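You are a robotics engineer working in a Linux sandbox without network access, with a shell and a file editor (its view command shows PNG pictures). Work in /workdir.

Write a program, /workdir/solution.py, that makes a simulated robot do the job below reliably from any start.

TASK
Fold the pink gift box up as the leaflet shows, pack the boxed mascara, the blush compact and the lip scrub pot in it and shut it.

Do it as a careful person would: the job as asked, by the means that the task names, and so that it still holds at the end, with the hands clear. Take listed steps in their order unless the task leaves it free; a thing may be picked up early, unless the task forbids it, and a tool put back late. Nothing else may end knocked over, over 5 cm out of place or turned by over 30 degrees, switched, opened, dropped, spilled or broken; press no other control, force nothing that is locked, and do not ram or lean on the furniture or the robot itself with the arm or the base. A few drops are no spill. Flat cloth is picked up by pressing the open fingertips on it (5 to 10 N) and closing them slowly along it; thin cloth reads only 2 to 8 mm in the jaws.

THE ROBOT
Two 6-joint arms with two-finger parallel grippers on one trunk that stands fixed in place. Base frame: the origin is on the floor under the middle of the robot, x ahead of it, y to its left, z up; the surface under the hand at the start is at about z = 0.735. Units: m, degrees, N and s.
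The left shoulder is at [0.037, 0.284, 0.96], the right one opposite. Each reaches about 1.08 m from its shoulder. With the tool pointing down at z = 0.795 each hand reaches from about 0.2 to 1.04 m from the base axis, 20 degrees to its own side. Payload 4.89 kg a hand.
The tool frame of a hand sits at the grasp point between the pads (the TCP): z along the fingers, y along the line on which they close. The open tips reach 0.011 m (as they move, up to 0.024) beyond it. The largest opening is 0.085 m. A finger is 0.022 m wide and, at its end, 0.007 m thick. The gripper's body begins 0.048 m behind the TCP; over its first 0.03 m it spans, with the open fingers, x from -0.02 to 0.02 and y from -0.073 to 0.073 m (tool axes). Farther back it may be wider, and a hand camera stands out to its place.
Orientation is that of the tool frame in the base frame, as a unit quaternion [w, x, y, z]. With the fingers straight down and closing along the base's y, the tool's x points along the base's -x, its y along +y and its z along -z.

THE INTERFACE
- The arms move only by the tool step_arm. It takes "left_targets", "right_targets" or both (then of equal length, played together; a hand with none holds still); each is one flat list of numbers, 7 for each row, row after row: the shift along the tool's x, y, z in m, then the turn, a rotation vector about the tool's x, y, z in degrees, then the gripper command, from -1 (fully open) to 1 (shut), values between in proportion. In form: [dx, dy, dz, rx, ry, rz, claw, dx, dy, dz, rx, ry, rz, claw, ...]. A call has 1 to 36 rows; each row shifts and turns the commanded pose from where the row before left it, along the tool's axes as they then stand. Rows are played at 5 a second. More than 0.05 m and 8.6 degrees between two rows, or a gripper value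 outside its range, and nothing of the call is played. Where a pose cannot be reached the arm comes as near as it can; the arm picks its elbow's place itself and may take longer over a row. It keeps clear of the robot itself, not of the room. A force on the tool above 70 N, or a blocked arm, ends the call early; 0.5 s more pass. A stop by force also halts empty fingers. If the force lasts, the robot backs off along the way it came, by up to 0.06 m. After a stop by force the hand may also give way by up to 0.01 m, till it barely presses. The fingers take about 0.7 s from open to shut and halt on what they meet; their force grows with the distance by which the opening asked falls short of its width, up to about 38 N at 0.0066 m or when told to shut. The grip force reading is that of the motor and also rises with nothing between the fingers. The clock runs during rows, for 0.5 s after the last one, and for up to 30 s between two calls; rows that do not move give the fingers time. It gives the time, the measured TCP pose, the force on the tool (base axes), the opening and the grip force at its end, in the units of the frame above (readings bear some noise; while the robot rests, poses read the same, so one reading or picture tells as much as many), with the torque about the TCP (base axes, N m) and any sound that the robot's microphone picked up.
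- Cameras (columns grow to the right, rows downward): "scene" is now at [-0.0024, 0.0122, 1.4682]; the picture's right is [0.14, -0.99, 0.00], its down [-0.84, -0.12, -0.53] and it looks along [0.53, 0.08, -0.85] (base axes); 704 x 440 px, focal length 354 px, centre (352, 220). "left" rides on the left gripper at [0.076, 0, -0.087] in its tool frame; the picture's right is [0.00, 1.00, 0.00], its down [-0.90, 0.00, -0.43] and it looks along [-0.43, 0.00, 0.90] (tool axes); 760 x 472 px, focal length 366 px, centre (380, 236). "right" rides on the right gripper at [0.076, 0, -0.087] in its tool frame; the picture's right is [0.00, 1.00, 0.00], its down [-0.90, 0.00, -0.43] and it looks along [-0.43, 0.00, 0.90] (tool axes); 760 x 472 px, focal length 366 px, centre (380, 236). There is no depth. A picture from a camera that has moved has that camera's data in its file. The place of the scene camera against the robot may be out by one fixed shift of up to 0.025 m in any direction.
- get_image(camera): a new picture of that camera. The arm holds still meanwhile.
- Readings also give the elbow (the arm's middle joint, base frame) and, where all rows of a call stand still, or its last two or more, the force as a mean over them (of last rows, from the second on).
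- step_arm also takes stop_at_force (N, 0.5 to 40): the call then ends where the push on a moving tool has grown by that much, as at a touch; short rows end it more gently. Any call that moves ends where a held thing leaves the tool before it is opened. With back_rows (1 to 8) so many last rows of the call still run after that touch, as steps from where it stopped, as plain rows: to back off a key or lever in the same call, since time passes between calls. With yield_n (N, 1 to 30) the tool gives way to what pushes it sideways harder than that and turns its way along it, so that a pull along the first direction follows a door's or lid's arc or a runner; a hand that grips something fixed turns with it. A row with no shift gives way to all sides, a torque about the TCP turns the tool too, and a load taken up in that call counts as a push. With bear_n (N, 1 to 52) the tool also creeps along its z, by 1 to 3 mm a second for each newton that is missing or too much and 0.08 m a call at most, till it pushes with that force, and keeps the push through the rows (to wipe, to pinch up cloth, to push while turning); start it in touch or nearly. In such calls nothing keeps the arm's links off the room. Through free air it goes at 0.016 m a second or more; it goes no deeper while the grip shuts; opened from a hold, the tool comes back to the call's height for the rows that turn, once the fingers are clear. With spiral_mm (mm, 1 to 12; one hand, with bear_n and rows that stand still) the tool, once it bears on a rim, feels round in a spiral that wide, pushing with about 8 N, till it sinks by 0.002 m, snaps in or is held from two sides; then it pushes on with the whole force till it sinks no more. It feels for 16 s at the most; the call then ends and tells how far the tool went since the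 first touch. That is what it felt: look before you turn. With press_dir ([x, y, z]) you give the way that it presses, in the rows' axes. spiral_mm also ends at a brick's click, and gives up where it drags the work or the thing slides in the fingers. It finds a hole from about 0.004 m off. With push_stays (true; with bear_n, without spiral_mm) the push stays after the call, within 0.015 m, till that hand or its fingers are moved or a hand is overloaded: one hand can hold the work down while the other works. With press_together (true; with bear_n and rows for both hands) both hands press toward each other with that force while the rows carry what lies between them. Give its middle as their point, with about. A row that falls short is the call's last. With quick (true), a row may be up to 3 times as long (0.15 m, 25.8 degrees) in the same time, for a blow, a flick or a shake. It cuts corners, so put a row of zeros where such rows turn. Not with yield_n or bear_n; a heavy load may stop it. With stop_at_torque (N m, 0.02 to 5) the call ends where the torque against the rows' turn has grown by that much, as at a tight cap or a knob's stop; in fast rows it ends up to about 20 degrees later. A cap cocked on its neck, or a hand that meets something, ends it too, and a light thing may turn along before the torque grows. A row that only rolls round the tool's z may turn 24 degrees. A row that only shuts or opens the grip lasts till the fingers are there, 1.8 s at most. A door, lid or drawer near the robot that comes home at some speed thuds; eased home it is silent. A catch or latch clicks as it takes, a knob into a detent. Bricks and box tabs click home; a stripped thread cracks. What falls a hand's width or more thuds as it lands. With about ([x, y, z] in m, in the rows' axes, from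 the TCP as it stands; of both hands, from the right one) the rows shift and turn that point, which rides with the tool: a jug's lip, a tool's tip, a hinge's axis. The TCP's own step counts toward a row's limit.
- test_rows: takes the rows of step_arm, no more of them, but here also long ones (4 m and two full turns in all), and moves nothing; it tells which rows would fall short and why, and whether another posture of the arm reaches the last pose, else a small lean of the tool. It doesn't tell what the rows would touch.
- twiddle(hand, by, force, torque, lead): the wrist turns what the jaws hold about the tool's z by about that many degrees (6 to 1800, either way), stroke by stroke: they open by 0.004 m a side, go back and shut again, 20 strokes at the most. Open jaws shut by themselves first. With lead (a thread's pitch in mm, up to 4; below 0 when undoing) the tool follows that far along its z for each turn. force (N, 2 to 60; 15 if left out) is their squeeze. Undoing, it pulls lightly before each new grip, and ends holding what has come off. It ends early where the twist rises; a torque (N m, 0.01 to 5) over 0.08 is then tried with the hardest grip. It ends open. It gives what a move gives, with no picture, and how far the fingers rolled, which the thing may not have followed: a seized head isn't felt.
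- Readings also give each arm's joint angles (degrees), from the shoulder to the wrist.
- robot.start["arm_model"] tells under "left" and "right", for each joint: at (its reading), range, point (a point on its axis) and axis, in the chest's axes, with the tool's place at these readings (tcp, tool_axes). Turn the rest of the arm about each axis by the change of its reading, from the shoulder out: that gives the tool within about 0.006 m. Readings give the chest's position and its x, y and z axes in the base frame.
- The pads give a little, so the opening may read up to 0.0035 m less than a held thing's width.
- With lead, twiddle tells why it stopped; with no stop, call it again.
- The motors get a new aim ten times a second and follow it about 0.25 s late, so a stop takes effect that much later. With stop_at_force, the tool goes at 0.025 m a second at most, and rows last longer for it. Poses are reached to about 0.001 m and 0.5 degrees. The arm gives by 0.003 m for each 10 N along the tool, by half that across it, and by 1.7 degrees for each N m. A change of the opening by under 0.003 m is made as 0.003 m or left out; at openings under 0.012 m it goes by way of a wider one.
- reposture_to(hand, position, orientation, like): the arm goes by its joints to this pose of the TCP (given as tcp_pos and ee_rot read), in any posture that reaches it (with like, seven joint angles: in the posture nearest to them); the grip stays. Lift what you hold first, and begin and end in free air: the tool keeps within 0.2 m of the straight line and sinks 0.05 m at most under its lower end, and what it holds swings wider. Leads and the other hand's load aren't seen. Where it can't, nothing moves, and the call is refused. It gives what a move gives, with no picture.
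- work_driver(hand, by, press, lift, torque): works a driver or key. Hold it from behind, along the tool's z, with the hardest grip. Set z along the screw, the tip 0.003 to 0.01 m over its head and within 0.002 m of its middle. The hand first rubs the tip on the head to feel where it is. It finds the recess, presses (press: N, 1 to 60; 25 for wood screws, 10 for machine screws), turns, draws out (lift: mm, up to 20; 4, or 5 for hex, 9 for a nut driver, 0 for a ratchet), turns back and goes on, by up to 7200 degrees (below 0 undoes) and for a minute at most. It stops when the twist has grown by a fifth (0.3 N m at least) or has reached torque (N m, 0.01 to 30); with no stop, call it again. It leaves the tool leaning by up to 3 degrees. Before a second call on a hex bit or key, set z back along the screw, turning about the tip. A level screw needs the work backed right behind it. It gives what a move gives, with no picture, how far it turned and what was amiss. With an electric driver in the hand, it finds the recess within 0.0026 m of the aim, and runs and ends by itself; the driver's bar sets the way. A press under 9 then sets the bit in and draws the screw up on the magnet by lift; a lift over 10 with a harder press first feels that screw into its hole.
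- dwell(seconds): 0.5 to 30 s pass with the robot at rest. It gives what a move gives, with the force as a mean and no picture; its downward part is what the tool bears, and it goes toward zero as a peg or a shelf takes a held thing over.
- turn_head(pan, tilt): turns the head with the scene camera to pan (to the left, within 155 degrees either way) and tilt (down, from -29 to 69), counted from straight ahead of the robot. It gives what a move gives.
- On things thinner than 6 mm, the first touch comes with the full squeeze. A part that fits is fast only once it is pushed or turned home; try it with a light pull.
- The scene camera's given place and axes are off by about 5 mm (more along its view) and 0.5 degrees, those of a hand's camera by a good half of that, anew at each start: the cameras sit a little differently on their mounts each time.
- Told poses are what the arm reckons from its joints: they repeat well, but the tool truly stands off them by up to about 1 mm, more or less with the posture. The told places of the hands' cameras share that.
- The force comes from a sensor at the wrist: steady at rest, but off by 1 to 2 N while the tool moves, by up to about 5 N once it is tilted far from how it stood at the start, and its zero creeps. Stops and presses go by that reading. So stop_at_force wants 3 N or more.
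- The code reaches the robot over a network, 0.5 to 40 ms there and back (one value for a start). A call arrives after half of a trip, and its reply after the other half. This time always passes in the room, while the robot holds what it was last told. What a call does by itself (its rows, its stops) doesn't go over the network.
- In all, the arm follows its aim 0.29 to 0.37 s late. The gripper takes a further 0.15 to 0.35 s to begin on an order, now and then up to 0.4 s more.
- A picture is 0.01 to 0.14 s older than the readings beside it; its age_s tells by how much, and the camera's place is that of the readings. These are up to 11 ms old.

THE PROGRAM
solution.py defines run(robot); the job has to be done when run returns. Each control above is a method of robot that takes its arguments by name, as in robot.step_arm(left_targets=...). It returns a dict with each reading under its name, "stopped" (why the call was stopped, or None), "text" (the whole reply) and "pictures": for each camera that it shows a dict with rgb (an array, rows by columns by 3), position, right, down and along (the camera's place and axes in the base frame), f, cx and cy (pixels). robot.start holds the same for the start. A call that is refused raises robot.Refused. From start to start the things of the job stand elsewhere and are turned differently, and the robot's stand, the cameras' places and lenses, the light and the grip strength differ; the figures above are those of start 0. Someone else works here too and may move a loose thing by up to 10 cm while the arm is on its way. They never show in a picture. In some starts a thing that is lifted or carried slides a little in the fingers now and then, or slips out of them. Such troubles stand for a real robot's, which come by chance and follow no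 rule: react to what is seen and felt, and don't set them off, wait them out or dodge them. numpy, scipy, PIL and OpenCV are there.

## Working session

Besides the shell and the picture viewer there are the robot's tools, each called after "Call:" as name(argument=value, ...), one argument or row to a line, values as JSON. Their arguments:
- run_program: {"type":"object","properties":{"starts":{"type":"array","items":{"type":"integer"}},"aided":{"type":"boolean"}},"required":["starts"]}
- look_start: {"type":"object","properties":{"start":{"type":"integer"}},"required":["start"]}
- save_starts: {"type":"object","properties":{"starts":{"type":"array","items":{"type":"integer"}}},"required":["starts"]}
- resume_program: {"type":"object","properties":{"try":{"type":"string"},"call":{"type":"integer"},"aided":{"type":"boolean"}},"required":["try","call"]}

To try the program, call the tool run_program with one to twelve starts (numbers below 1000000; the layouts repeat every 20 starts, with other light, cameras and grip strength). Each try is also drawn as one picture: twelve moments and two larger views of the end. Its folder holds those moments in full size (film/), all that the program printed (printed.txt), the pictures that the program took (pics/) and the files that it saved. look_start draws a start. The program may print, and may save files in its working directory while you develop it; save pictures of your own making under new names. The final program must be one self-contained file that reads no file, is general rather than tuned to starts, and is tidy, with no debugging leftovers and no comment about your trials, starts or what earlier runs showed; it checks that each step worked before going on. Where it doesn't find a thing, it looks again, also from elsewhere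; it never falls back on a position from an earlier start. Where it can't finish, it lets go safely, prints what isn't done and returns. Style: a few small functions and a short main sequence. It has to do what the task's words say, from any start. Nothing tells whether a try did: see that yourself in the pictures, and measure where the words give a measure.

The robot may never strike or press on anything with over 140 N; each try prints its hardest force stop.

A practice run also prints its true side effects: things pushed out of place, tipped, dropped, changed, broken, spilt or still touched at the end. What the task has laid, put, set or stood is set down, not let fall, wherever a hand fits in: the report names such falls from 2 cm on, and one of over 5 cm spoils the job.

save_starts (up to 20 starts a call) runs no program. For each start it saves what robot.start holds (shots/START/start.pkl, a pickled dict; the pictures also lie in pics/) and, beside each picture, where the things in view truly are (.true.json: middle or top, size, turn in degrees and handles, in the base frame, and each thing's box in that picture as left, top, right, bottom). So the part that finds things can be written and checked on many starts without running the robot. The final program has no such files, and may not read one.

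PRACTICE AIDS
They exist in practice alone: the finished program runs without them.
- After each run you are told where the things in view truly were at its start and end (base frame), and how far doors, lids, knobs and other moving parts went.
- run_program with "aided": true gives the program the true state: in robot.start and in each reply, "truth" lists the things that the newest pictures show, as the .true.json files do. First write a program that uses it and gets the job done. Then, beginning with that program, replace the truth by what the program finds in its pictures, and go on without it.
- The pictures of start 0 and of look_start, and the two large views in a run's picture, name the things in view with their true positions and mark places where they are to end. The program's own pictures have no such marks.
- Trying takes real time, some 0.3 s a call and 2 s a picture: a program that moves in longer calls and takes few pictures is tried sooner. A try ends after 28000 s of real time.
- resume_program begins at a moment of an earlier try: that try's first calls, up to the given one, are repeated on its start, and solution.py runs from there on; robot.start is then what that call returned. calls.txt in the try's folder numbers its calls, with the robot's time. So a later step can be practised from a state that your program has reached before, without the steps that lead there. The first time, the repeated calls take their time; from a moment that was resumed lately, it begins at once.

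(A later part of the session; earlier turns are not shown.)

View /workdir/v/p.png

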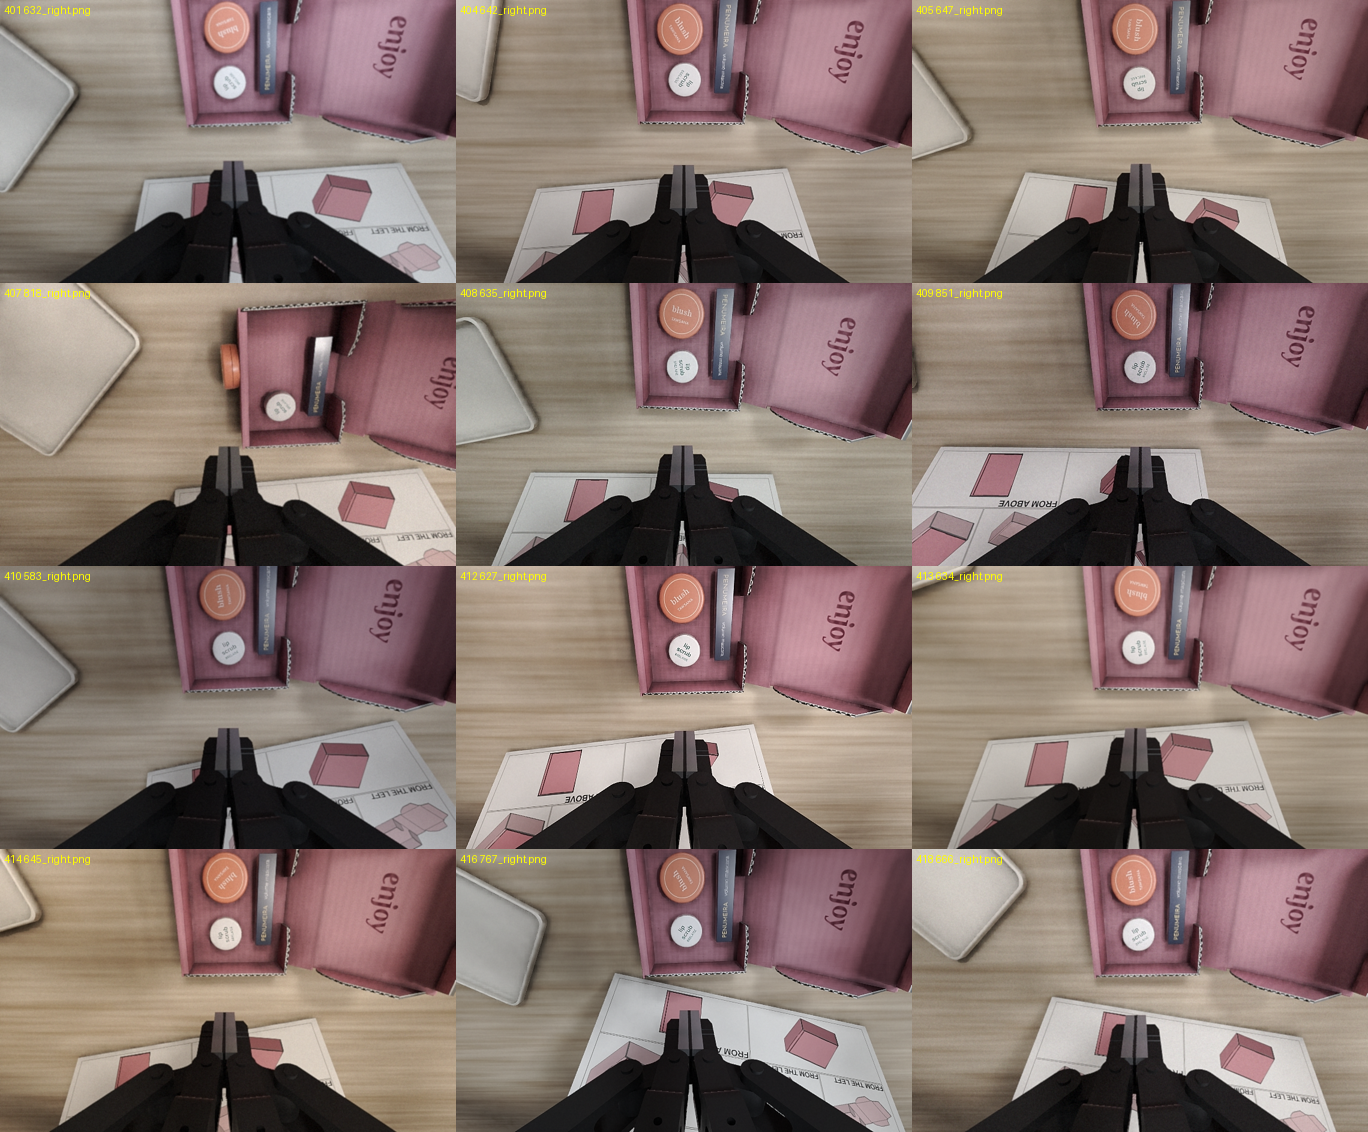

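View /workdir/v/e.png

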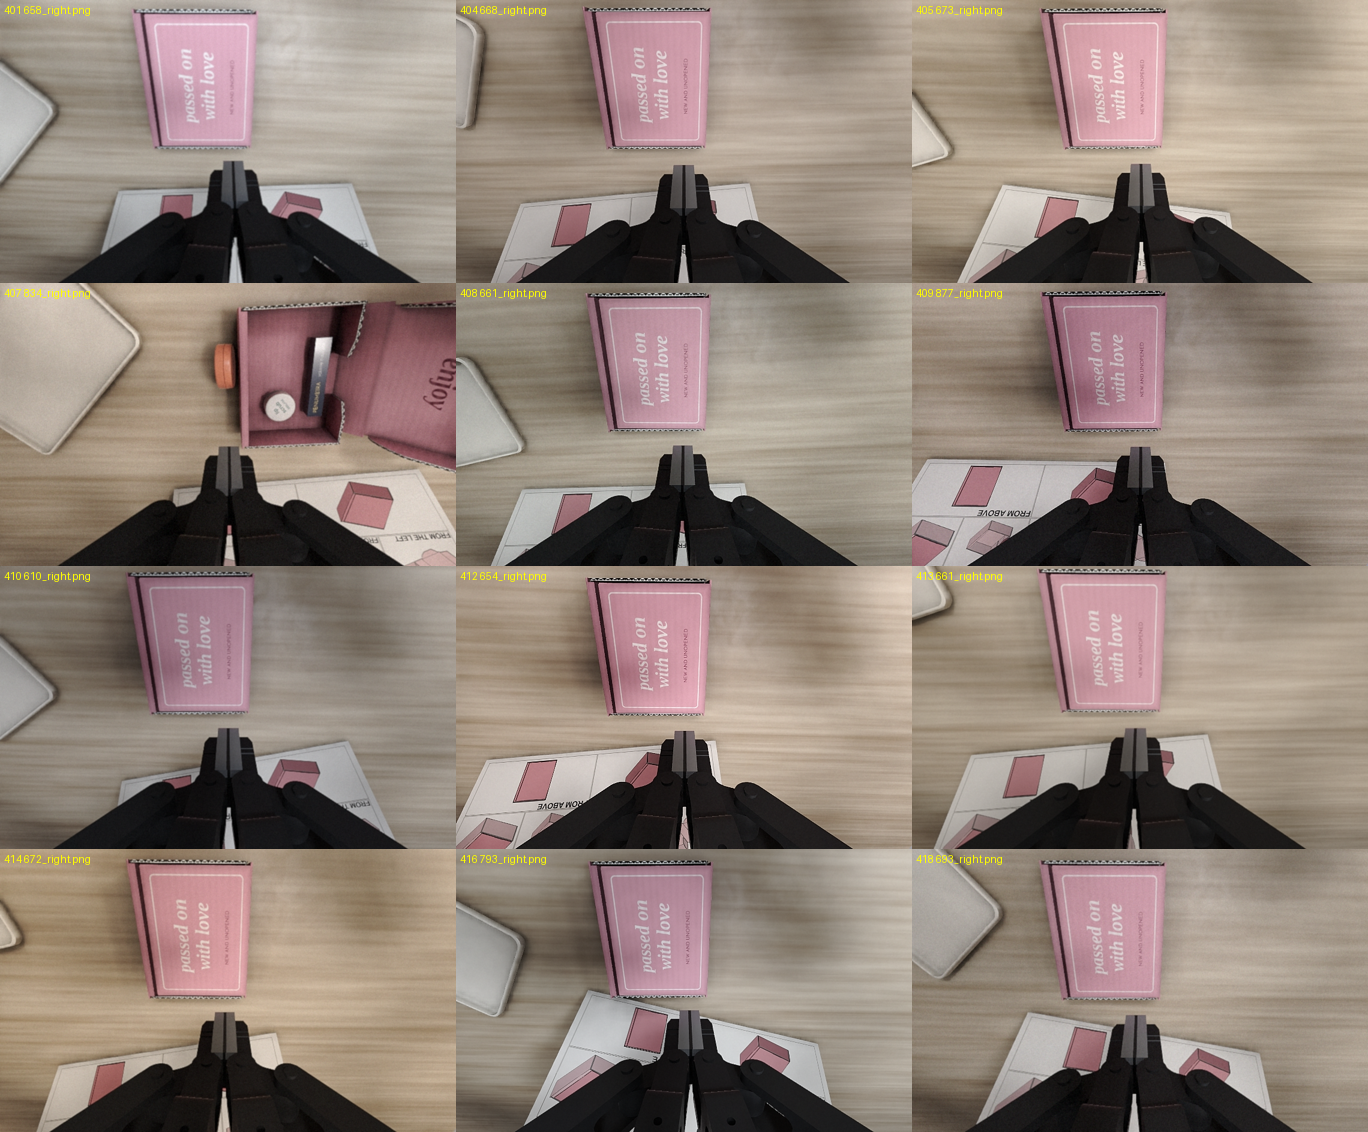

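```bash
cd /workdir && cat src/c_hand.py && cat src/d_job.py && cat strip.py mont.py
```

```text
# ---------------------------------------------------------------- the hands

Stop = namedtuple("Stop", "tip axes opening", defaults=(None, 0.0))


def attitude(camera, *leans):
    """Fingers down with the camera toward a heading, then the wrist leant by (heading, angle) pairs."""
    axes = rotation(Z, camera) @ np.diag([1.0, -1, -1])
    for heading, angle in leans:
        axes = rotation(swing(Y, -X, heading), angle) @ axes
    return axes


UPRIGHT, FROM_FRONT, FROM_BACK = attitude(180), attitude(-90, (-90, 22)), attitude(90, (90, 22))


def tip_depth(opening):
    """How far the fingertips reach beyond the TCP."""
    return np.sqrt(0.0575 ** 2 - (opening / 2 - 0.0057) ** 2) - 0.0337


def girth(axes, direction):
    """How far the shut fingertips stand out from their middle in a direction."""
    return abs(direction @ axes[:, :2]) @ vec(0.011, 0.0065)


def claw(opening):
    return float(np.clip(1 - 2 * opening / 0.085, -1, 1))


class Hand:
    """One arm, steered by the middle of its fingertips."""

    def __init__(self, robot, name):
        self.robot, self.name, self.camera, self.reading = robot, name, Camera(), robot.start
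        self.base = vec(*robot.start["arm_model"][name]["point"][0][:2])
        self.opening, self.pressing, self.heard = min(self.read("gripper_width"), 0.085), False, ""
        self.sync()

    def read(self, what):
        return np.array(self.reading[f"{self.name}_{what}"])

    def measured(self):
        axes = Rotation.from_quat(np.roll(self.read("ee_rot"), -1)).as_matrix()
        return self.read("tcp_pos") + axes[:, 2] * tip_depth(self.opening), axes

    def sync(self):
        self.tip, self.axes = self.measured()

    def where(self, frame):
        return frame.local(self.measured()[0])

    def force(self, frame):
        return self.read("contact_force") @ frame.axes

    def rows(self, frame, stops, step, turn):
        """The rows that lead through the stops, and the tip, axes and opening that they end in."""
        rows, tip, axes, opening = [], self.tip, self.axes, self.opening
        for stop in stops:
            shift, widen = frame.world(stop.tip) - tip, stop.opening - opening
            spin = np.zeros(3) if stop.axes is None else Rotation.from_matrix(axes.T @ frame.axes @ stop.axes).as_rotvec(True)
            count = int(np.ceil(max(1, np.linalg.norm(shift) / step, np.linalg.norm(spin) / turn, abs(widen) / 0.025)))
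            for _ in range(count):
                tcp, old_axes = tip - axes[:, 2] * tip_depth(opening), axes
                tip, axes, opening = tip + shift / count, axes @ rotation(spin / count, 1), opening + widen / count
                rows.append([*(tip - axes[:, 2] * tip_depth(opening) - tcp) @ old_axes, *spin / count, claw(opening)])
        return rows, (tip, axes, opening)

    def play(self, rows, **options):
        """Play rows; tell whether they ended at a touch that was asked for."""
        for first in range(0, len(rows), 36):
            targets = {f"{self.name}_targets": np.ravel(rows[first:first + 36]).tolist()}
            if self.take(self.robot.step_arm(**targets, **options)):
                return True
        return False

    def take(self, reply):
        self.reading, why = reply, reply["stopped"]
        self.heard += " ".join(re.findall("heard: (.*)", reply["text"]))
        if why or "out of reach" in reply["text"]:
            self.sync()
        if "out of reach" in reply["text"]:
            raise OutOfReach("a pose is out of reach")
        if why and "as much as was asked" not in why:
            raise (Slipped if "left the tool" in why else Trouble)(why)
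        return bool(why)

    def move(self, frame, *stops, step=0.035, turn=8, **options):
        rows, (self.tip, self.axes, self.opening) = self.rows(frame, stops, step, turn)
        return self.play(rows, **options)

    def shift(self, frame, by, **options):
        return self.move(frame, Stop(frame.local(self.tip) + by, None, self.opening), **options)

    def wait(self, seconds):
        self.take(self.robot.dwell(seconds=seconds))

    def press(self, frame, direction, force, shifts=np.zeros((6, 3)), stay=True):
        """Push in a direction with a force, while shifting by the given steps."""
        into_tool = frame.axes.T @ self.axes
        rows = [[*shift @ into_tool, 0, 0, 0, claw(self.opening)] for shift in shifts]
        self.pressing = stay
        self.play(rows, bear_n=force, press_dir=(direction @ into_tool).tolist(), push_stays=stay)
        self.tip = self.measured()[0]

    def back_off(self, frame, by, step=0.008):
        """Leave what is being pressed and take the bearings anew in free air."""
        self.pressing = False
        self.shift(frame, by, step=step)
        self.sync()

    def rise(self, height=0.11):
        with suppress(OutOfReach):
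            if self.pressing:
                self.back_off(ROOM, 0.022 * Z)
            if self.tip[2] < TABLE + height - 0.002:
                self.shift(ROOM, (TABLE + height - self.tip[2]) * Z)

    def grip(self, opening):
        """Bring the fingers to an opening where they are, and give them time to get there."""
        self.move(ROOM, *[Stop(ROOM.local(self.tip), None, opening)] * 5)

    def holds_card(self):
        return 0.001 < self.read("gripper_width") < 0.006

    def let_go(self, opening):
        """Open the fingers and lift them out."""
        with suppress(Slipped):
            self.grip(opening)
        with suppress(Slipped):
            self.shift(ROOM, 0.045 * Z, step=0.012)
        self.sync()
        self.rise()

    def view(self):
        self.wait(0.5)
        self.sync()
        return View(self.robot.get_image(camera=self.name)["pictures"][self.name], self.camera)


def side_by_side(rows):
    """Both hands' rows as the arguments of one call; the hand with fewer rows waits at its end."""
    count = max(map(len, rows.values()))
    return {f"{hand.name}_targets": np.ravel(own + [[0] * 6 + own[-1][6:]] * (count - len(own))).tolist()
            for hand, own in rows.items()}


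def move_together(frame, paths, **options):
    """Lead both hands through their stops in step, one row for each stop; tell whether they ended at a touch."""
    rows = {}
    for hand, stops in paths.items():
        rows[hand], (hand.tip, hand.axes, hand.opening) = hand.rows(frame, stops, 1, 90)
    reply = next(iter(paths)).robot.step_arm(**side_by_side(rows), **options)
    return any([hand.take(reply) for hand in paths])


def in_reach(frame, paths):
    """Whether the hands can follow their paths together; the first stop of each only leads there."""
    rows = {hand: hand.rows(frame, path, 10, 360)[0] for hand, path in paths.items()}
    text = next(iter(paths)).robot.test_rows(**side_by_side(rows))["text"]
    return set(re.findall(r"\d+", " ".join(re.findall(r"fall short: row ([\d, ]+)", text)))) <= {"1"}


# ---------------------------------------------------------------- finding, placing and holding the box

SLIDE_LEFT, SLIDE_RIGHT = Stop(vec(0, 0.2, CARD), attitude(90, (90, 22), (0, 10))), Stop(vec(0, -0.005, CARD), FROM_FRONT)


def above(stop, height=0.11):
    return stop._replace(tip=vec(*stop.tip[:2], height))


def overview(hand, y, heading):
    """A picture from high up, taken in front of the shelf that hangs over the table."""
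    low = Stop(vec(0.41, y, 0.25), attitude(heading))
    hand.move(ROOM, low, above(low, 0.42))
    view = hand.view()
    hand.move(ROOM, low)
    return view


class Job:
    """The two hands, the box and what stands round it."""

    def __init__(self, robot):
        self.robot, self.left, self.right = robot, Hand(robot, "left"), Hand(robot, "right")
        self.box, self.around, self.places = Box(0.45, 0.2, 0), None, {}
        self.edge_error = self.more_reach = 0.0

    def other(self, hand):
        return self.right if hand is self.left else self.left

    def park(self, hand):
        hand.rise(0.16)
        aside = 0.32 if hand is self.left else -0.32
        hand.move(ROOM, Stop(vec(0.43, self.box.pose[1] + aside, 0.24), UPRIGHT))

    def repeat(self, what, attempt, tries=4):
        """Repeat an attempt until it tells of success; back off after any trouble, and spare more reach if that was short."""
        for _ in range(tries):
            try:
                if attempt():
                    self.more_reach = 0.0
                    return
            except Trouble as trouble:
                print(f"{what}: {trouble}")
                self.more_reach += 0.005 * isinstance(trouble, OutOfReach)
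                self.back_away()
        raise Trouble(f"{what} did not work")

    def back_away(self):
        """Let go of any pinched card and lift both hands."""
        for hand in (self.left, self.right):
            with suppress(Trouble, self.robot.Refused):
                if hand.holds_card():
                    hand.let_go(0.03)
        with suppress(Trouble, self.robot.Refused):
            self.lift_hands()

    def look(self, hand, stop, *unsure):
        """Update the box from the stop or from higher up; where it is not as expected, search the table for it."""
        box, other = self.box, self.other(hand)
        for searches_left in (2, 1, 0):
            rocked = other.pressing and other.where(box)[1] > 0.12 and "back wall" in box.loose
            box.expect({"base": 6.0 * rocked}, rocked)
            for place in (stop, above(stop, 0.25)):
                with suppress(OutOfReach):
                    hand.move(box, place)
                view = hand.view()
                seen = best_fit(box, view, unsure)
                if agreement(view, seen) > 0.58:
                    box.put(*seen.pose)
                    box.angles.update(seen.angles)
                    return
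            if searches_left:
                self.park(other)
                search_box(box, overview(hand, box.pose[1], 180), box.pose[2] + np.arange(-45, 46, 5))
        raise Trouble("the box is not to be seen as it should be")

    def shortfall(self, place, rim, tips):
        """By how much the card or the fingertips would come too near to other things, the trunk or the table's edge."""
        rim, tips = Frame(*place).world(rim), Frame(*place).world(tips)
        return max(0, 0.02 - self.around.clearance(rim).min(), TRUNK_FRONT + 0.02 - rim[:, 0].min(),
                   0.04 - self.around.clearance(tips).min(), self.around.edge + 0.025 - tips[:, 0].min())

    def clear_places(self, yaw, tips, leftmost):
        """Places with room for the fingertips and for the box to turn to the yaw; the clearest and nearest first."""
        pose, rim = self.box.pose, self.box.rim()
        yaws = np.linspace(pose[2], pose[2] + wrap(yaw - pose[2]), 1 + int(np.ceil(abs(wrap(yaw - pose[2])) / 10)))

        def cost(place):
            lack = max(self.shortfall((*place, turned), rim, tips) for turned in yaws) - 0.006 * (place == tuple(pose[:2]))
            return np.hypot(*place - pose[:2]) + 15 * max(lack, 0) if lack < 0.02 and place[1] < leftmost else np.inf
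        places = [tuple(pose[:2])] + [(x, y) for x in np.arange(0.33, 0.6, 0.01) for y in np.arange(-0.06, leftmost, 0.02)]
        return [place for price, place in sorted((cost(place), place) for place in places) if price < np.inf]

    def room_for(self, paths):
        """The best place for the box at which the hands can follow their paths, or None if it lies there."""
        tips, too_near = [stop.tip for path in paths.values() for stop in path if stop.tip[2] < 0.06], {}
        yaw = self.box.pose[2]
        for x, y in self.clear_places(yaw, tips, 0.295):
            here = (x, y) == tuple(self.box.pose[:2])
            spare = self.more_reach + (0.004 if here else 0.009)
            if x > too_near.get(y, 0) and in_reach(Frame(x - spare, y + spare, yaw), paths):
                return None if here else Frame(x, y, yaw)
            too_near[y] = max(x, too_near.get(y, 0))
        raise Trouble("there is no room to work on the box")

    def hold(self, hand, grip, force):
        hand.rise()
        hand.move(self.box, above(grip), above(grip, grip.tip[2] + 0.009))
        hand.press(self.box, -Z, force)
        if hand.where(self.box)[2] < grip.tip[2] - 0.008:
            raise Trouble("the box is not under the fingertip")

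    def lift_hands(self):
        for hand in sorted((self.left, self.right), key=lambda hand: -hand.tip[2]):
            hand.rise()

    def bring(self, stops):
        """Lift the hands and bring them to their stops, first the one that makes way for the other."""
        def advance(hand):
            return (self.box.world(stops[hand].tip) - hand.tip)[1] * (1 if hand is self.right else -1)
        self.lift_hands()
        for hand in sorted(stops, key=advance):
            hand.move(self.box, stops[hand])

    def slide(self, goal, grips):
        """Press on the card with both hands and slide it up to 0.15 toward the goal; they go further, as the card lags."""
        box, way = self.box, vec(*(goal.pose - self.box.pose)[:2], wrap(goal.pose[2] - self.box.pose[2]))
        way *= 0.15 / max(np.hypot(*way[:2]), 0.15)
        self.bring({hand: above(grip) for hand, grip in grips.items()})
        for hand, grip in grips.items():
            self.hold(hand, grip, 10)
        length = np.hypot(*way[:2])
        lead = way * (*[1.1 + 0.003 / max(length, 0.003)] * 2, 1.1)
        count = min(int(max(length / 0.005, abs(way[2]) / 1.5)) + 2, 30)
        frames = [Frame(*box.pose + share * lead) for share in np.clip(np.arange(-2, count + 3) / count, 0, 1)]
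        paths = {hand: [Stop(ROOM.local(frame.world(box.local(hand.tip))), frame.axes @ box.axes.T @ hand.axes) for frame in frames]
                 for hand in grips}
        box.put(*box.pose + way)
        move_together(ROOM, paths, bear_n=10)
        self.lift_hands()

    def secure(self, holder, grip, path, force=35):
        """Have the box held at the grip, at a place where the other hand can follow the path, and seen by it."""
        worker = self.other(holder)
        for _ in range(7):
            held = holder.pressing and np.linalg.norm(holder.where(self.box) - grip.tip) < 0.012
            if not held:
                self.bring({holder: above(grip), worker: path[0]})
            self.look(worker, path[0])
            goal = self.room_for({holder: [above(grip), grip], worker: path})
            if goal:
                self.slide(goal, {self.left: SLIDE_LEFT, self.right: SLIDE_RIGHT})
            elif held and np.linalg.norm(holder.where(self.box) - grip.tip) < 0.012:
                return
            else:
                self.hold(holder, grip, force)
        raise Trouble("the box could not be held in place")


def survey(job):
    """Find the blank, learn each camera's mount from it and map what stands round it."""
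    for hand in (job.left, job.right):
        hand.move(ROOM, Stop(vec(0.41, hand.tip[1], hand.tip[2] - TABLE)))
    views = [overview(job.right, -0.19, 90), overview(job.right, -0.22, 180)]
    for y in (0.28, 0.1, 0.45):
        views.append(overview(job.left, y, 180))
        job.box.put(0.45, y, 0)
        if search_box(job.box, views[-1], range(0, 360, 5)) > 0.6:
            break
    else:
        raise Trouble("the flat box was not found")
    fit_box(job.box, views[-1:])
    for hand in (job.left, job.right):
        job.park(job.other(hand))
        views += calibrate(job, hand)
    job.around = Surroundings(views)
    job.places = {item.name: job.around.tray for item in ITEMS}


def calibrate(job, hand):
    """Look at the flat blank from several sides and fit the camera's mount to all of these views."""
    for _ in range(3):
        centre, views = Frame(min(job.box.pose[0], 0.46), job.box.pose[1]), []
        for x, y, z, heading in ((0, -0.1, 0.22, 180), (0, -0.03, 0.19, 270), (0, 0.05, 0.13, 180), (0, 0.03, 0.19, 90), (0, 0, 0.26, 180)):
            hand.move(centre, Stop(vec(x, y, z), attitude(heading)))
            views.append(hand.view())
        fit_box(job.box, views, hand.camera)
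        if min(agreement(view, job.box) for view in views) > 0.75:
            return views
        hand.camera.mount = np.zeros(6)
        search_box(job.box, views[-1], job.box.pose[2] + np.arange(-45, 46, 5))
    raise Trouble("the pictures of the flat box do not agree")


def turning_grips(job, goal):
    """Two small panels far apart, as the blank only turns with fingertips that press near its corners."""
    box, turn = job.box, wrap(goal.pose[2] - job.box.pose[2])
    spots = [part.outline.mean(axis=0) + Z * CARD for name, part in PANELS.items() if name.endswith(("ear", "wing"))]
    ends, unturn = (box, Frame(*goal.pose + (0, 0, 0.1 * turn))), rotation(Z, -box.pose[2] - turn / 2)

    def roomy(left, right):
        on_table = min(left[0], right[0]) > job.around.edge + 0.02
        return on_table and left[1] - right[1] > 0.1 and np.linalg.norm(right[:2] - job.left.base) > 0.3
    for left, right in sorted(permutations(spots, 2), key=lambda pair: -np.linalg.norm(pair[0] - pair[1])):
        grips = {job.left: Stop(left, unturn @ FROM_BACK), job.right: Stop(right, unturn @ FROM_FRONT)}
        paths = {hand: [above(grip), grip, above(grip)] for hand, grip in grips.items()}
        if all(roomy(*end.world([left, right])) for end in ends) and all(in_reach(end, paths) for end in ends):
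            return grips
    return None


def turn_step(job):
    """Turn the blank a little, or slide it to where it can be turned; tell whether its lid lies to the left."""
    box = job.box
    job.park(job.right)
    job.look(job.left, Stop(vec(0, 0.03, 0.24), box.axes.T @ UPRIGHT))
    yaw = wrap(box.pose[2] - 80) + 80
    if abs(yaw) < 3:
        return True
    turned = yaw - np.clip(yaw, -26, 26)
    for place in job.clear_places(turned, [0 * X], 0.435)[:12]:
        goal = Frame(*place, turned if place == tuple(box.pose[:2]) else yaw)
        grips = turning_grips(job, goal)
        if grips:
            job.slide(goal, grips)
            return False
    raise Trouble("there is no room to turn the blank")


def turn_blank(job):
    job.repeat("turning the blank", lambda: turn_step(job), 20)
import sys, glob, os
from PIL import Image, ImageDraw
d, n, out = sys.argv[1], int(sys.argv[2]), sys.argv[3]
ps = sorted(glob.glob(d+'/pics/*.png'), key=lambda p:int(os.path.basename(p).split('_')[0]))
skip = int(sys.argv[4]) if len(sys.argv)>4 else 0
ps = ps[len(ps)-n-skip:len(ps)-skip]
W,H=380,236
M = Image.new('RGB',(W*4,H*((len(ps)+3)//4)))
for i,p in enumerate(ps):
    im = Image.open(p).convert('RGB').resize((W,H))
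    ImageDraw.Draw(im).text((4,4), os.path.basename(p), fill=(255,255,0))
    M.paste(im,((i%4)*W,(i//4)*H))
M.save(out)
import sys, glob, os
from PIL import Image, ImageDraw
run, back, out = sys.argv[1], int(sys.argv[2]), sys.argv[3]
dirs = sorted(glob.glob(f'runs/{run}_start*'))
W,H=456,283
M = Image.new('RGB',(W*3,H*((len(dirs)+2)//3)))
for i,d in enumerate(dirs):
    ps = sorted(glob.glob(d+'/pics/*.png'), key=lambda p:int(os.path.basename(p).split('_')[0]))
    im = Image.open(ps[-back]).convert('RGB').resize((W,H))
    ImageDraw.Draw(im).text((4,4), d.split('start')[1]+' '+os.path.basename(ps[-back]), fill=(255,255,0))
    M.paste(im,((i%3)*W,(i//3)*H))
M.save(out)
```

```bash
cd /workdir && sed -n '/^Item = /,$p' src/b_seeing.py | head -150; grep -n "ITEMS\|Item" src/a_geometry.py src/b_seeing.py; cat runs/095_start407/printed.txt | tail -20; ls runs/095_start407 runs/095_start407/pics | tail -60
```

```text
Item = namedtuple("Item", "name half corner height colour least_score goal heading")

ITEMS = (Item("boxed mascara", vec(0.052, 0.01), 0, 0.020, navy, 0.42, (0, 0.038), 180),
         Item("blush compact", vec(0.027, 0.027), 0.027, 0.019, orange, 0.25, (-0.025, -0.013), 270),
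         Item("lip scrub pot", vec(0.0205, 0.0205), 0.0205, 0.021, white, 0.38, (0.038, -0.01), 180))


def find_item(item, view, allowed):
    """Where the view shows the item, or None."""
    plan = from_above([view], item.colour, 0.004 + 0.8 * item.height)
    allowed = allowed & (cv2.erode(np.isfinite(plan).astype(np.uint8), np.ones((23, 23))) > 0)
    yaws = [0] if item.corner else range(0, 180, 3)
    place, score = best_match(plan, *patch(item.half, item.corner, 0.012), yaws, allowed)
    return place if score > item.least_score else None
src/b_seeing.py:255:Item = namedtuple("Item", "name half corner height colour least_score goal heading")
src/b_seeing.py:257:ITEMS = (Item("boxed mascara", vec(0.052, 0.01), 0, 0.020, navy, 0.42, (0, 0.038), 180),
src/b_seeing.py:258:         Item("blush compact", vec(0.027, 0.027), 0.027, 0.019, orange, 0.25, (-0.025, -0.013), 270),
src/b_seeing.py:259:         Item("lip scrub pot", vec(0.0205, 0.0205), 0.0205, 0.021, white, 0.38, (0.038, -0.01), 180))
packing the blush compact: stopped in row 15 (right hand): the held thing left the tool; the commanded pose is now the measured one
packing the blush compact: the blush compact is not between the fingers
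packing the blush compact: the blush compact is not between the fingers
packing the blush compact: the blush compact is not between the fingers
packing the lip scrub pot: the lip scrub pot is not between the fingers
packing the blush compact: the blush compact is not between the fingers
packing the blush compact: the blush compact is not between the fingers
packing the blush compact: the blush compact is not between the fingers
packing the blush compact: the blush compact is not between the fingers
Stopped: packing the blush compact did not work. Not done: packing, shutting the lid.
605_right.json
605_right.png
608_right.json
608_right.png
619_right.json
619_right.png
626_left.json
626_left.png
632_left.json
632_left.png
651_right.json
651_right.png
654_right.json
654_right.png
657_right.json
657_right.png
674_right.json
674_right.png
677_right.json
677_right.png
680_right.json
680_right.png
693_right.json
693_right.png
697_right.json
697_right.png
710_right.json
710_right.png
713_right.json
713_right.png
726_right.json
726_right.png
729_right.json
729_right.png
743_right.json
743_right.png
746_right.json
746_right.png
759_right.json
759_right.png
762_right.json
762_right.png
779_right.json
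779_right.png
782_right.json
782_right.png
785_right.json
785_right.png
798_right.json
798_right.png
801_right.json
801_right.png
815_right.json
815_right.png
818_right.json
818_right.png
831_right.json
831_right.png
834_right.json
834_right.png
```

```bash
cd /workdir && sed -n '625,690p' runs/095_start407/calls.txt | cut -c1-200; cat expbase.py; cat build.py; cat src/z_dev.py
```

```text
625 1010.6 s test_rows
626 1010.6 s test_rows
627 1012.5 s step_arm
628 1014.7 s step_arm
629 1016.4 s step_arm
630 1018.0 s step_arm
631 1021.4 s step_arm
632 1023.0 s step_arm
633 1024.4 s step_arm
634 1025.3 s step_arm
635 1028.1 s step_arm
636 1029.1 s dwell
637 1029.1 s get_image
638 1032.6 s step_arm
639 1033.6 s dwell
640 1033.6 s get_image
641 1038.2 s test_rows
642 1038.2 s test_rows
643 1041.0 s step_arm
644 1043.2 s step_arm
645 1044.8 s step_arm
646 1046.5 s step_arm
647 1048.1 s step_arm
648 1049.5 s step_arm
649 1050.5 s step_arm
650 1051.6 s step_arm
651 1053.2 s step_arm
652 1054.2 s dwell
653 1054.2 s get_image
654 1056.4 s step_arm
655 1057.4 s dwell
656 1057.4 s get_image
657 1062.8 s test_rows
658 1062.8 s test_rows
659 1064.4 s step_arm
660 1066.6 s step_arm
661 1068.3 s step_arm
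662 1069.9 s step_arm
663 1071.5 s step_arm
664 1073.0 s step_arm
665 1074.0 s step_arm
666 1075.0 s step_arm
667 1076.6 s step_arm
668 1077.7 s dwell
669 1077.7 s get_image
670 1079.6 s step_arm
671 1080.6 s dwell
672 1080.6 s get_image
673 1085.3 s test_rows
674 1085.3 s test_rows
675 1087.2 s step_arm
676 1089.4 s step_arm
677 1091.0 s step_arm
678 1092.7 s step_arm
679 1094.3 s step_arm
680 1095.7 s step_arm
681 1096.7 s step_arm
682 1097.8 s step_arm
683 1099.4 s step_arm
684 1100.4 s dwell
685 1100.5 s get_image
686 1103.8 s step_arm
687 1104.8 s dwell
688 1104.8 s get_image
689 1108.9 s test_rows
690 1109.0 s test_rows
def at_call(robot, run, step, call, opening=(0, 0)):
    job = Job(Spy(robot)); _job[:] = [job]
    _load(job, pickle.load(open(f'/workdir/runs/{run}/states.pkl', 'rb'))[step]); job.robot.n = call
    lk = [l for l in pickle.load(open(f'/workdir/runs/{run}/looks.pkl', 'rb')) if l['n'] <= call][-1]
    job.box.put(*lk['after'][0]); job.box.angles.update(lk['after'][1]); job.box.loose = set(lk['before'][2])
    for h, o in zip((job.left, job.right), opening):
        h.opening = o; h.sync(); h.pressing = h.read('contact_force')[2] > 15
    return job

def from_final(robot, run, call, loose=()):
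    job = Job(Spy(robot)); _job[:] = [job]; d = pickle.load(open(f'/workdir/runs/{run}/calib.pkl', 'rb')); job.robot.n = call
    job.around = a = Surroundings.__new__(Surroundings); a.tray, a.leaflet, a.edge = Frame(*d['around'][0]), Frame(*d['around'][1]), d['around'][2]
    job.places = {item.name: a.tray for item in ITEMS}
    for h, m in zip((job.left, job.right), d['mounts']):
        h.camera.mount, h.camera.table_colour = m; h.opening = 0 if h.read('gripper_width') < 0.002 else float(h.read('gripper_width')); h.sync(); h.pressing = h.read('contact_force')[2] > 15
    if not job.robot.truth or 'pink gift box' not in _lib.truth({'truth': job.robot.truth}): job.robot.get_image(camera='scene')
    t = _lib.truth({'truth': job.robot.truth}); F = _dev.true_frame({'truth': job.robot.truth}); job.box.put(*F.o[:2], F.yaw)
    job.box.angles.update({k: float(t[v]) for k, v in _SH.items() if v in t and k in PANELS}); job.box.loose = set(loose)
    log('state', job.box.pose.round(3), {k: round(v) for k, v in job.box.angles.items()})
    return job
import sys,glob
mode=sys.argv[1]; opt=dict(a.split('=') for a in sys.argv[2:])
s=''.join(open(f).read() for f in sorted(glob.glob('/workdir/src/[a-y]_*.py')))
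if mode=='dev':
    res=opt.get('resume'); res=(res.split(':')[0],int(res.split(':')[1])) if res else None
    s+=f"\n\nVERBOSE={int(opt.get('v',0))}; LAST={int(opt.get('last',99))}; RESUME={res!r}\n"+open('/workdir/src/z_dev.py').read()
    if 'exp' in opt: s+='\n'+open(opt['exp']).read()
    if res:
        import pickle; print('resume at call',pickle.load(open(f'/workdir/runs/{res[0]}/states.pkl','rb'))[res[1]]['n'])
compile(s,'solution.py','exec'); open('/workdir/solution.py','w').write(s); print(len(s.split('\n')),'lines')


# ================================================================ DEV ONLY
import sys, pickle, time, traceback
sys.path.insert(0, '/workdir')
import lib as _lib, dev as _dev
_SH = {k: v for k, v in _lib.SHORT.items()}; _SH.update({'base': 'B', 'flap': 'FL', 'left wing': 'LW', 'right wing': 'RW'})
_LOG = []
def log(*a):
    _LOG.append(' '.join(str(x) for x in a)); open('log.txt', 'w').write('\n'.join(_LOG) + '\n')
class Spy:
    def __init__(s, r, n=0): s._r = r; s.start = {'arm_model': {'left': {'point': [[.06, .42]]}, 'right': {'point': [[.06, -.42]]}}, **r.start}; s.Refused = r.Refused; s.n = n; s.truth = r.start.get('truth'); s.clock = 0; s.tests = 0; s.seen = set()
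    def __getattr__(s, k):
        f = getattr(s._r, k)
        def g(**kw):
            r = f(**kw); s.n += 1
            if k == 'test_rows': s.tests += 1; s.test = r['text']; return r
            if 'truth' in r: s.truth = r['truth']
            s.clock = r.get('clock', s.clock)
            if k != 'get_image':
                if r['stopped'] and 'as much as was asked' not in r['stopped']: log(f'   #{s.n} !', r['stopped'][:150])
                for l in _lib.extra(r):
                    if l not in s.seen or 'heard' in l: s.seen.add(l); log(f'   #{s.n} >', l[:250])
            return r
        return g
def _state(job, keys=None):
    r = job.robot
    if not r.truth: return ''
    t = _lib.truth({'truth': r.truth}); s = ''
    if 'pink gift box' in t:
        F = _dev.true_frame({'truth': r.truth}); d = (job.box.origin - F.o) @ job.box.axes * 1000
        s = f"err({d[0]:.1f},{d[1]:.1f},{wrap(job.box.pose[2]-F.yaw):.1f})"
    return s + ''.join(f" {_SH[k]}={job.box.angles[k]:.0f}/{t[_SH[k]]:.0f}" if _SH[k] in t else f" {_SH[k]}={job.box.angles[k]:.0f}" for k in sorted(keys or job.box.loose))
_agree = agreement; _last = {}
def agreement(view, box):
    a = _agree(view, box); _last['a'] = a; _last['eye'] = view.told_eye; _last['n'] = len(confirmed(view, box))
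    if a < 0.58: log('   low agreement', round(a, 2), _last['n'], box.pose.round(3))
    return a
_look = Job.look
def look(job, hand, stop, *unsure):
    before = (job.box.pose.copy(), dict(job.box.angles), set(job.box.loose))
    try: _look(job, hand, stop, *unsure)
    finally:
        _looks.append(dict(n=job.robot.n, hand=hand.name, before=before, after=(job.box.pose.copy(), dict(job.box.angles)), unsure=unsure, eye=_last.get('eye'), mount=hand.camera.mount, colour=hand.camera.table_colour, truth=job.robot.truth)); pickle.dump(_looks, open('looks.pkl', 'wb'))
    log(f" #{job.robot.n} {job.robot.clock:.0f}s look {hand.name[0]} {','.join(unsure)} ({job.box.pose[0]:.3f},{job.box.pose[1]:.3f},{job.box.pose[2]:.1f}) a={_last['a']:.2f}/{_last['n']}", _state(job))
Job.look = look; _looks = []
_slide = Job.slide
def slide(job, goal, grips):
    log(f' #{job.robot.n} slide', job.box.pose.round(3), '->', goal.pose.round(3), 'tests', job.robot.tests, [g.tip[:2].round(2).tolist() for g in grips.values()]); _slide(job, goal, grips)
Job.slide = slide
_find = find_item
def find_item(item, view, allowed):
    p = _find(item, view, allowed); t = _lib.truth({'truth': _job[0].robot.truth or []}).get(item.name)
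    if p is not None and (not t or np.linalg.norm((p.origin - t['centre'])[:2]) > 0.008): log(f'  #{_job[0].robot.n} item', item.name, p and p.pose.round(3), t and t['centre'])
    return p
def _trace(name):
    f = getattr(Hand, name)
    def g(h, *a, **k):
        try: return f(h, *a, **k)
        finally:
            if VERBOSE:
                job = _job[0]; t = _lib.truth({'truth': job.robot.truth or []})
                log(f"      #{job.robot.n} {h.name[0]} {name} {(h.where(job.box)*1000).round(1)} F{h.force(job.box).round(1)} w{h.read('gripper_width')} g{h.read('grasp_force')}", ' '.join(f'{k}={t[k]:.0f}' for k in _SH.values() if k in t and abs(t[k] - _seen.get(k, 0)) > 1.5 and not _seen.update({k: t[k]})))
    setattr(Hand, name, g)
_seen = {}
for _n in ('move', 'press', 'wait'): _trace(_n)
_job = []
def _dump(job):
    a = job.around
    return dict(box=(job.box.pose, job.box.angles, job.box.loose), around=a and (a.tray.pose, a.leaflet.pose, a.edge), places={k: v.pose for k, v in job.places.items()},
                hands=[(h.tip, h.axes, h.opening, h.pressing, h.camera.mount, h.camera.table_colour) for h in (job.left, job.right)], n=job.robot.n)
def _load(job, d):
    job.box.put(*d['box'][0]); job.box.angles, job.box.loose = d['box'][1:]
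    job.around = a = Surroundings.__new__(Surroundings); a.tray, a.leaflet, a.edge = Frame(*d['around'][0]), Frame(*d['around'][1]), d['around'][2]
    job.places = {k: Frame(*v) for k, v in d['places'].items()}; job.robot.n = d['n']
    for h, v in zip((job.left, job.right), d['hands']): h.tip, h.axes, h.opening, h.pressing, h.camera.mount, h.camera.table_colour = v
def run(robot):
    job = Job(Spy(robot)); _job[:] = [job]; first = 0; t0 = time.time(); states = {}
    if RESUME: first = RESUME[1]; states = pickle.load(open(f'/workdir/runs/{RESUME[0]}/states.pkl', 'rb')); _load(job, states[first])
    for k in range(first, min(LAST + 1, len(STEPS))):
        states[k] = pickle.loads(pickle.dumps(_dump(job))); pickle.dump(states, open('states.pkl', 'wb'))
        log(f'== {k} {STEPS[k][0]} #{job.robot.n} {job.robot.clock:.0f}s real {time.time()-t0:.0f}s')
        try: STEPS[k][1](job)
        except Exception as e:
            log(traceback.format_exc()[-900:], getattr(job.robot, 'test', '')[:400] if 'test' in job.robot.__dict__ else ''); print('FAILED in', k, repr(e)[:200]); break
        if k == 0: a = job.around; log(' tray', a.tray.pose.round(3), 'leaflet', a.leaflet.pose.round(3), 'edge', round(a.edge, 3), job.box.pose.round(3), _state(job), *[h.camera.mount.round(3) for h in (job.left, job.right)])
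    else:
        states[k + 1] = _dump(job); pickle.dump(states, open('states.pkl', 'wb'))
    log(f'== end #{job.robot.n} {job.robot.clock:.0f}s real {time.time()-t0:.0f}s', _state(job))
```

```bash
cd /workdir && python strip.py runs/095_start407 20 v/s.png 0 && sed -n '595,626p' runs/095_start407/calls.txt | cut -c1-200; sed -n '1,256p' src/b_seeing.py
```

```text
595 955.2 s dwell
596 955.2 s get_image
597 957.3 s step_arm
598 958.3 s dwell
599 958.3 s get_image
600 961.6 s step_arm
601 962.6 s dwell
602 962.7 s get_image
603 967.5 s test_rows
604 967.5 s test_rows
605 970.1 s step_arm
606 972.3 s step_arm
607 974.0 s step_arm
608 975.6 s step_arm
609 980.6 s step_arm
610 982.3 s step_arm
611 987.1 s step_arm
612 989.1 s step_arm
613 990.6 s step_arm
614 991.6 s step_arm
615 992.8 s step_arm
616 994.4 s step_arm
617 995.4 s dwell
618 995.4 s get_image
619 1000.7 s step_arm
620 1001.7 s dwell
621 1001.7 s get_image
622 1005.2 s step_arm
623 1006.2 s dwell
624 1006.2 s get_image
625 1010.6 s test_rows
626 1010.6 s test_rows


# ---------------------------------------------------------------- seeing

class Camera:
    """What is learnt about a hand's camera: its mount's error and the colour it gives the table."""

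    def __init__(self):
        self.mount, self.table_colour = np.zeros(6), None


class View:
    """One picture, with its colours counted from the table's."""

    def __init__(self, picture, camera):
        self.camera, self.focus, self.centre = camera, picture["f"], vec(picture["cx"], picture["cy"]) - 0.5
        self.told_eye = vec(*picture["position"])
        self.told_axes = np.column_stack([picture["right"], picture["down"], picture["along"]])
        rgb = cv2.GaussianBlur(picture["rgb"].astype(np.float32), (0, 0), 0.8) + 2
        if camera.table_colour is None:
            lit = rgb[rgb[..., 1] > 0.7 * np.median(rgb[..., 1])]
            camera.table_colour = np.median(lit / lit[:, 1:2], axis=0)
        red, green, blue = np.moveaxis(rgb / camera.table_colour, -1, 0)
        exposure = np.percentile(green, 75)
        self.light = (red + green + blue) / 3 / exposure
        self.pink = (red + blue - 2 * green) / exposure
        self.red, self.blue = np.log(red / green), np.log(blue / green)
        rows, columns = np.indices(green.shape)
        self.past_fingers = rows < self.centre[1] + 0.08 * self.focus + 0.7 * abs(columns - self.centre[0])

    def place(self):
        mount = self.camera.mount
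        return self.told_eye + self.told_axes @ mount[:3], self.told_axes @ rotation(mount[3:], 1)

    def pixels(self, points):
        eye, axes = self.place()
        seen = (points - eye) @ axes
        return self.centre + self.focus * seen[..., :2] / np.maximum(seen[..., 2:], 1e-6)

    def rays(self, pixels):
        return np.concatenate([(pixels - self.centre) / self.focus, np.ones_like(pixels[..., :1])], axis=-1)

    def sample(self, layer, pixels):
        return map_coordinates(layer, [pixels[..., 1], pixels[..., 0]], order=1, cval=np.nan)

    def lines(self, box):
        """The panels' edges as lines in the picture, positive on the panel's side."""
        eye, axes = self.place()
        corners = (box.corners(eye) - eye) @ axes
        lines = np.cross(corners, corners[NEXT])
        inward = np.sum(lines * np.add.reduceat(corners, FIRST)[OWNER], axis=1)
        return lines * (np.sign(inward) / np.hypot(lines[:, 0], lines[:, 1]))[:, None]

    def depths(self, box, pixels):
        """How far away the nearest panel lies at each pixel; inf where there is none."""
        eye, axes = self.place()
        corners, rays = (box.corners(eye) - eye) @ axes, self.rays(pixels)
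        normals = np.cross(corners[FIRST + 1] - corners[FIRST], corners[FIRST + 2] - corners[FIRST])
        within = np.minimum.reduceat(rays @ self.lines(box).T, FIRST, axis=-1) > 0
        return np.where(within, np.sum(normals * corners[FIRST], axis=1) / (rays @ normals.T), np.inf).min(axis=-1)


def outline_points(view, box):
    """Where the pink should end, against the room or a white cut edge: edge, pixel and outward direction."""
    eye, axes = view.place()
    front, back = box.corners(eye), box.corners(eye, -1)
    counts = np.ceil(np.linalg.norm(front[NEXT] - front, axis=1) / 0.003).astype(int)
    edge = np.repeat(np.arange(len(front)), counts)
    share = np.concatenate([(np.arange(n) + 0.5) / n for n in counts])[:, None]
    point, behind = (ends[edge] * (1 - share) + ends[NEXT[edge]] * share for ends in (front, back))
    pixel, out, depth = view.pixels(point), -view.lines(box)[edge, :2], (point - eye) @ axes[:, 2]
    inner, *outer = view.depths(box, np.array([pixel + gap * out for gap in (-3, 1, 4, 8)]))
    white = CUT[edge] & (np.sum((view.pixels(behind) - pixel) * out, axis=1) > 2.5) & (outer[0] > depth + 0.002)
    keep = np.isfinite(view.sample(view.pink, pixel)) & (abs(inner - depth) < 0.02)
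    keep &= white | np.all(np.isinf(outer), axis=0)
    return edge[keep], pixel[keep], out[keep]


def pink_edges(view, pixel, out, reach):
    """How far along out, within reach pixels, the pink ends at each point; nan where it does not."""
    steps = np.arange(-reach - 2, reach + 3)
    profile = view.sample(view.pink, pixel[:, None] + steps[:, None] * out[:, None])
    drop = np.nan_to_num(profile[:, :-2] - profile[:, 2:])
    best = np.argmax(drop[:, 1:-1] * np.exp(-(steps[2:-2] / reach) ** 2 / 2), axis=1) + 1
    before, peak, after = (drop[np.arange(len(best)), best + k] for k in (-1, 0, 1))
    offset = steps[best + 1] + (after - before) / np.maximum(2 * (2 * peak - before - after), 1e-6)
    least = 0.06 * np.clip(view.sample(view.light, pixel + offset[:, None] * out), 0.45, 1)
    return np.where((peak > least) & (peak >= before) & (peak >= after), offset, np.nan)


def fit_box(box, views, camera=None):
    """Fit the box's place, the loose creases and, if given, a camera's mount to the pink outline."""
    loose = sorted(box.loose)
    start = np.r_[box.pose, [box.angles[name] for name in loose], camera.mount if camera else []]
    spread = np.r_[0.01, 0.01, 3, [6] * len(loose), [0.004] * 3 + [0.5] * 3 if camera else []]

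    def adopt(change):
        values = start + change * spread
        box.put(*values[:3])
        box.angles.update(zip(loose, values[3:]))
        if camera:
            camera.mount = values[-6:]

    def misses(change, matches):
        adopt(change)
        off = np.concatenate([view.focus * np.sum(view.lines(box)[edge] * rays, axis=1)
                              for view, edge, rays in matches])
        return np.r_[np.sign(off) * np.sqrt(np.log1p((6 * off / reach) ** 2)), 2 * change]

    change = np.zeros(len(start))
    for reach in (24, 12, 6, 4):
        matches = []
        for view in views:
            edge, pixel, out = outline_points(view, box)
            offset = pink_edges(view, pixel, out, reach)
            found = np.isfinite(offset)
            matches.append((view, edge[found], view.rays((pixel + offset[:, None] * out)[found])))
        change = least_squares(misses, change, args=(matches,), xtol=1e-3, max_nfev=12).x
        adopt(change)


def confirmed(view, box, reach=3):
    """For each expected outline point that no finger hides, whether the picture agrees."""
    _, pixel, out = outline_points(view, box)
    inner = pixel - 5 * out
    shown = (view.sample(view.light, inner) > 0.3) | (view.sample(view.pink, inner) > 0.1)
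    shown &= view.sample(view.past_fingers, pixel) > 0
    return abs(pink_edges(view, pixel[shown], out[shown], 2 * reach)) < reach


def agreement(view, box):
    agrees = confirmed(view, box)
    return agrees.sum() / max(len(agrees), 40)


def support(view, box, reach=3):
    return np.sum(confirmed(view, box, reach) - 0.3)


def best_fit(box, view, unsure):
    """A copy of the box fitted to the view, from its expected shape or from the best of all angles of the unsure creases."""
    def variant(angles):
        other = deepcopy(box)
        other.angles.update(zip(unsure, angles))
        return other
    expected = vec(*[box.angles[name] for name in unsure])
    guesses = [variant(expected)]
    if unsure:
        scan = product(*[np.arange(-40 * name.endswith("ear"), 100, 2.5 * len(unsure)) for name in unsure])
        guesses.append(variant(max(scan, key=lambda angles: support(view, variant(angles), 5) - 0.08 * abs(angles - expected).sum())))
    for guess in guesses:
        fit_box(guess, [view])
    return max(guesses, key=lambda guess: support(view, guess))


CELL = 0.002
PLAN = np.stack(np.meshgrid(np.arange(0.1, 0.8, CELL), np.arange(-0.6, 0.7, CELL), [TABLE], indexing="ij"), -1)[:, :, 0]


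def from_above(views, evidence, height=0.0):
    """A plan of the table at a height, with the views' mean evidence; nan where none of them sees it."""
    layers = np.array([view.sample(np.where(view.past_fingers, evidence(view), np.nan), view.pixels(PLAN + Z * height))
                       for view in views])
    seen = np.isfinite(layers).sum(axis=0)
    return np.nansum(layers, axis=0) / np.where(seen, seen, np.nan)


def best_match(plan, kernels, radius, yaws, allowed=True):
    """The frame in which the weakest of the kernels answers best, and that answer."""
    steps = np.arange(-int(radius / CELL), int(radius / CELL) + 1) * CELL
    offsets = np.stack(np.meshgrid(steps, steps, [0], indexing="ij"), -1)[:, :, 0]
    plan, found = np.nan_to_num(plan).astype(np.float32), []
    for yaw in yaws:
        answer = np.min([cv2.filter2D(plan, -1, kernel.astype(np.float32), borderType=cv2.BORDER_CONSTANT)
                         for kernel in kernels(offsets @ rotation(Z, yaw))], axis=0)
        answer = np.where(allowed, cv2.GaussianBlur(answer, (0, 0), 1.5), -np.inf)
        peak = np.unravel_index(np.argmax(answer), answer.shape)
        found.append((answer[peak], *PLAN[peak][:2], yaw))
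    score, *place = max(found)
    return Frame(*place), score


def outside(points, half, corner=0.0):
    """How far points lie outside a rectangle of half-sizes half with rounded corners."""
    beyond = abs(points[..., :2]) - half + corner
    return np.linalg.norm(np.maximum(beyond, 0), axis=-1) + np.minimum(beyond.max(axis=-1), 0) - corner


def patch(half, corner, rim, sides=(X, -X, Y, -Y)):
    """Kernels that compare a shape's inside with the rim round each of its sides."""
    def kernels(points):
        distance, beyond = outside(points, half, corner), abs(points[..., :2]) - half
        inside, ring = distance < 0, (distance > 0.002) & (distance < rim)
        parts = [ring & (points @ side > 0) & (beyond @ abs(side[:2]) >= beyond.max(axis=-1)) for side in sides]
        return [inside / inside.sum() - part / part.sum() for part in parts]
    return kernels, np.hypot(*half) + rim


def pinkness(view):
    return np.where(view.pink > 0.2 * np.maximum(view.light, 0.3), 1.0, np.where(view.light > 0.35, -1.0, 0.0))


def paleness(view):
    return np.where((view.blue - view.red < 0.35) & (view.light > 0.4), np.clip(view.blue - view.red, -0.1, 0.2), 0)


def search_box(box, view, yaws):
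    """Put the box where its shape covers the most pink and the least table; tell the share that it covers."""
    steps = np.arange(-0.3, 0.3, CELL)
    grid = np.stack(np.meshgrid(steps, steps, [0], indexing="ij"), -1)[:, :, 0]
    shape = np.isfinite(view.depths(box, view.pixels(box.world(grid)))).astype(float)

    def kernels(points):
        cells = np.moveaxis((points[..., :2] - steps[0]) / CELL, -1, 0)
        return [map_coordinates(shape / shape.sum(), cells, order=0)]
    place, score = best_match(from_above([view], pinkness), kernels, 0.3, yaws)
    box.put(*place.pose)
    return score


class Surroundings:
    """What the box and the fingers have to keep clear of: the tray, the leaflet and the table's near edge."""

    def __init__(self, views):
        foot, leaflet = best_match(from_above(views, paleness), *patch(vec(0.02, LEAFLET[1]), 0, 0.03, [-X]), range(-40, 41, 2))
        self.leaflet = Frame(*foot.world(X * (LEAFLET[0] - 0.02))[:2], foot.pose[2])
        self.tray, tray = best_match(from_above(views, paleness, 0.014), *patch(TRAY, 0.015, 0.02), range(0, 180, 3),
                                     outside(self.leaflet.local(PLAN), LEAFLET) > 0.075)
        if min(tray, leaflet) < 0.03:
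            raise Trouble("the tray or the leaflet was not found")
        dark = from_above(views, lambda view: view.light < 0.45)[:, abs(PLAN[0, :, 1] - 0.15) < 0.25]
        floor = np.sum(dark > 0.5, axis=1) > np.sum(dark <= 0.5, axis=1)
        self.edge = PLAN[floor & (PLAN[:, 0, 0] < 0.4), 0, 0].max(initial=0.1)

    def clearance(self, points):
        return np.minimum(outside(self.tray.local(points), TRAY), outside(self.leaflet.local(points), LEAFLET))


TRAY, RIM, LEAFLET = vec(0.125, 0.08), 0.016, vec(0.097, 0.21)


def navy(view):
    return np.clip((view.blue - view.red - 0.1 - 0.08 * view.light) / 0.1, 0, 1)


def orange(view):
    return np.clip(np.minimum(view.red - 0.1, -2 * view.blue) / 0.12, 0, 1)


def white(view):
    cool = view.blue - view.red
    return np.clip(np.minimum(cool, 0.25) * np.minimum(view.light, 1.4) * (view.light > 0.6) * (cool < 0.32) - 0.1, 0, 1) * 8


Item = namedtuple("Item", "name half corner height colour least_score goal heading")
```

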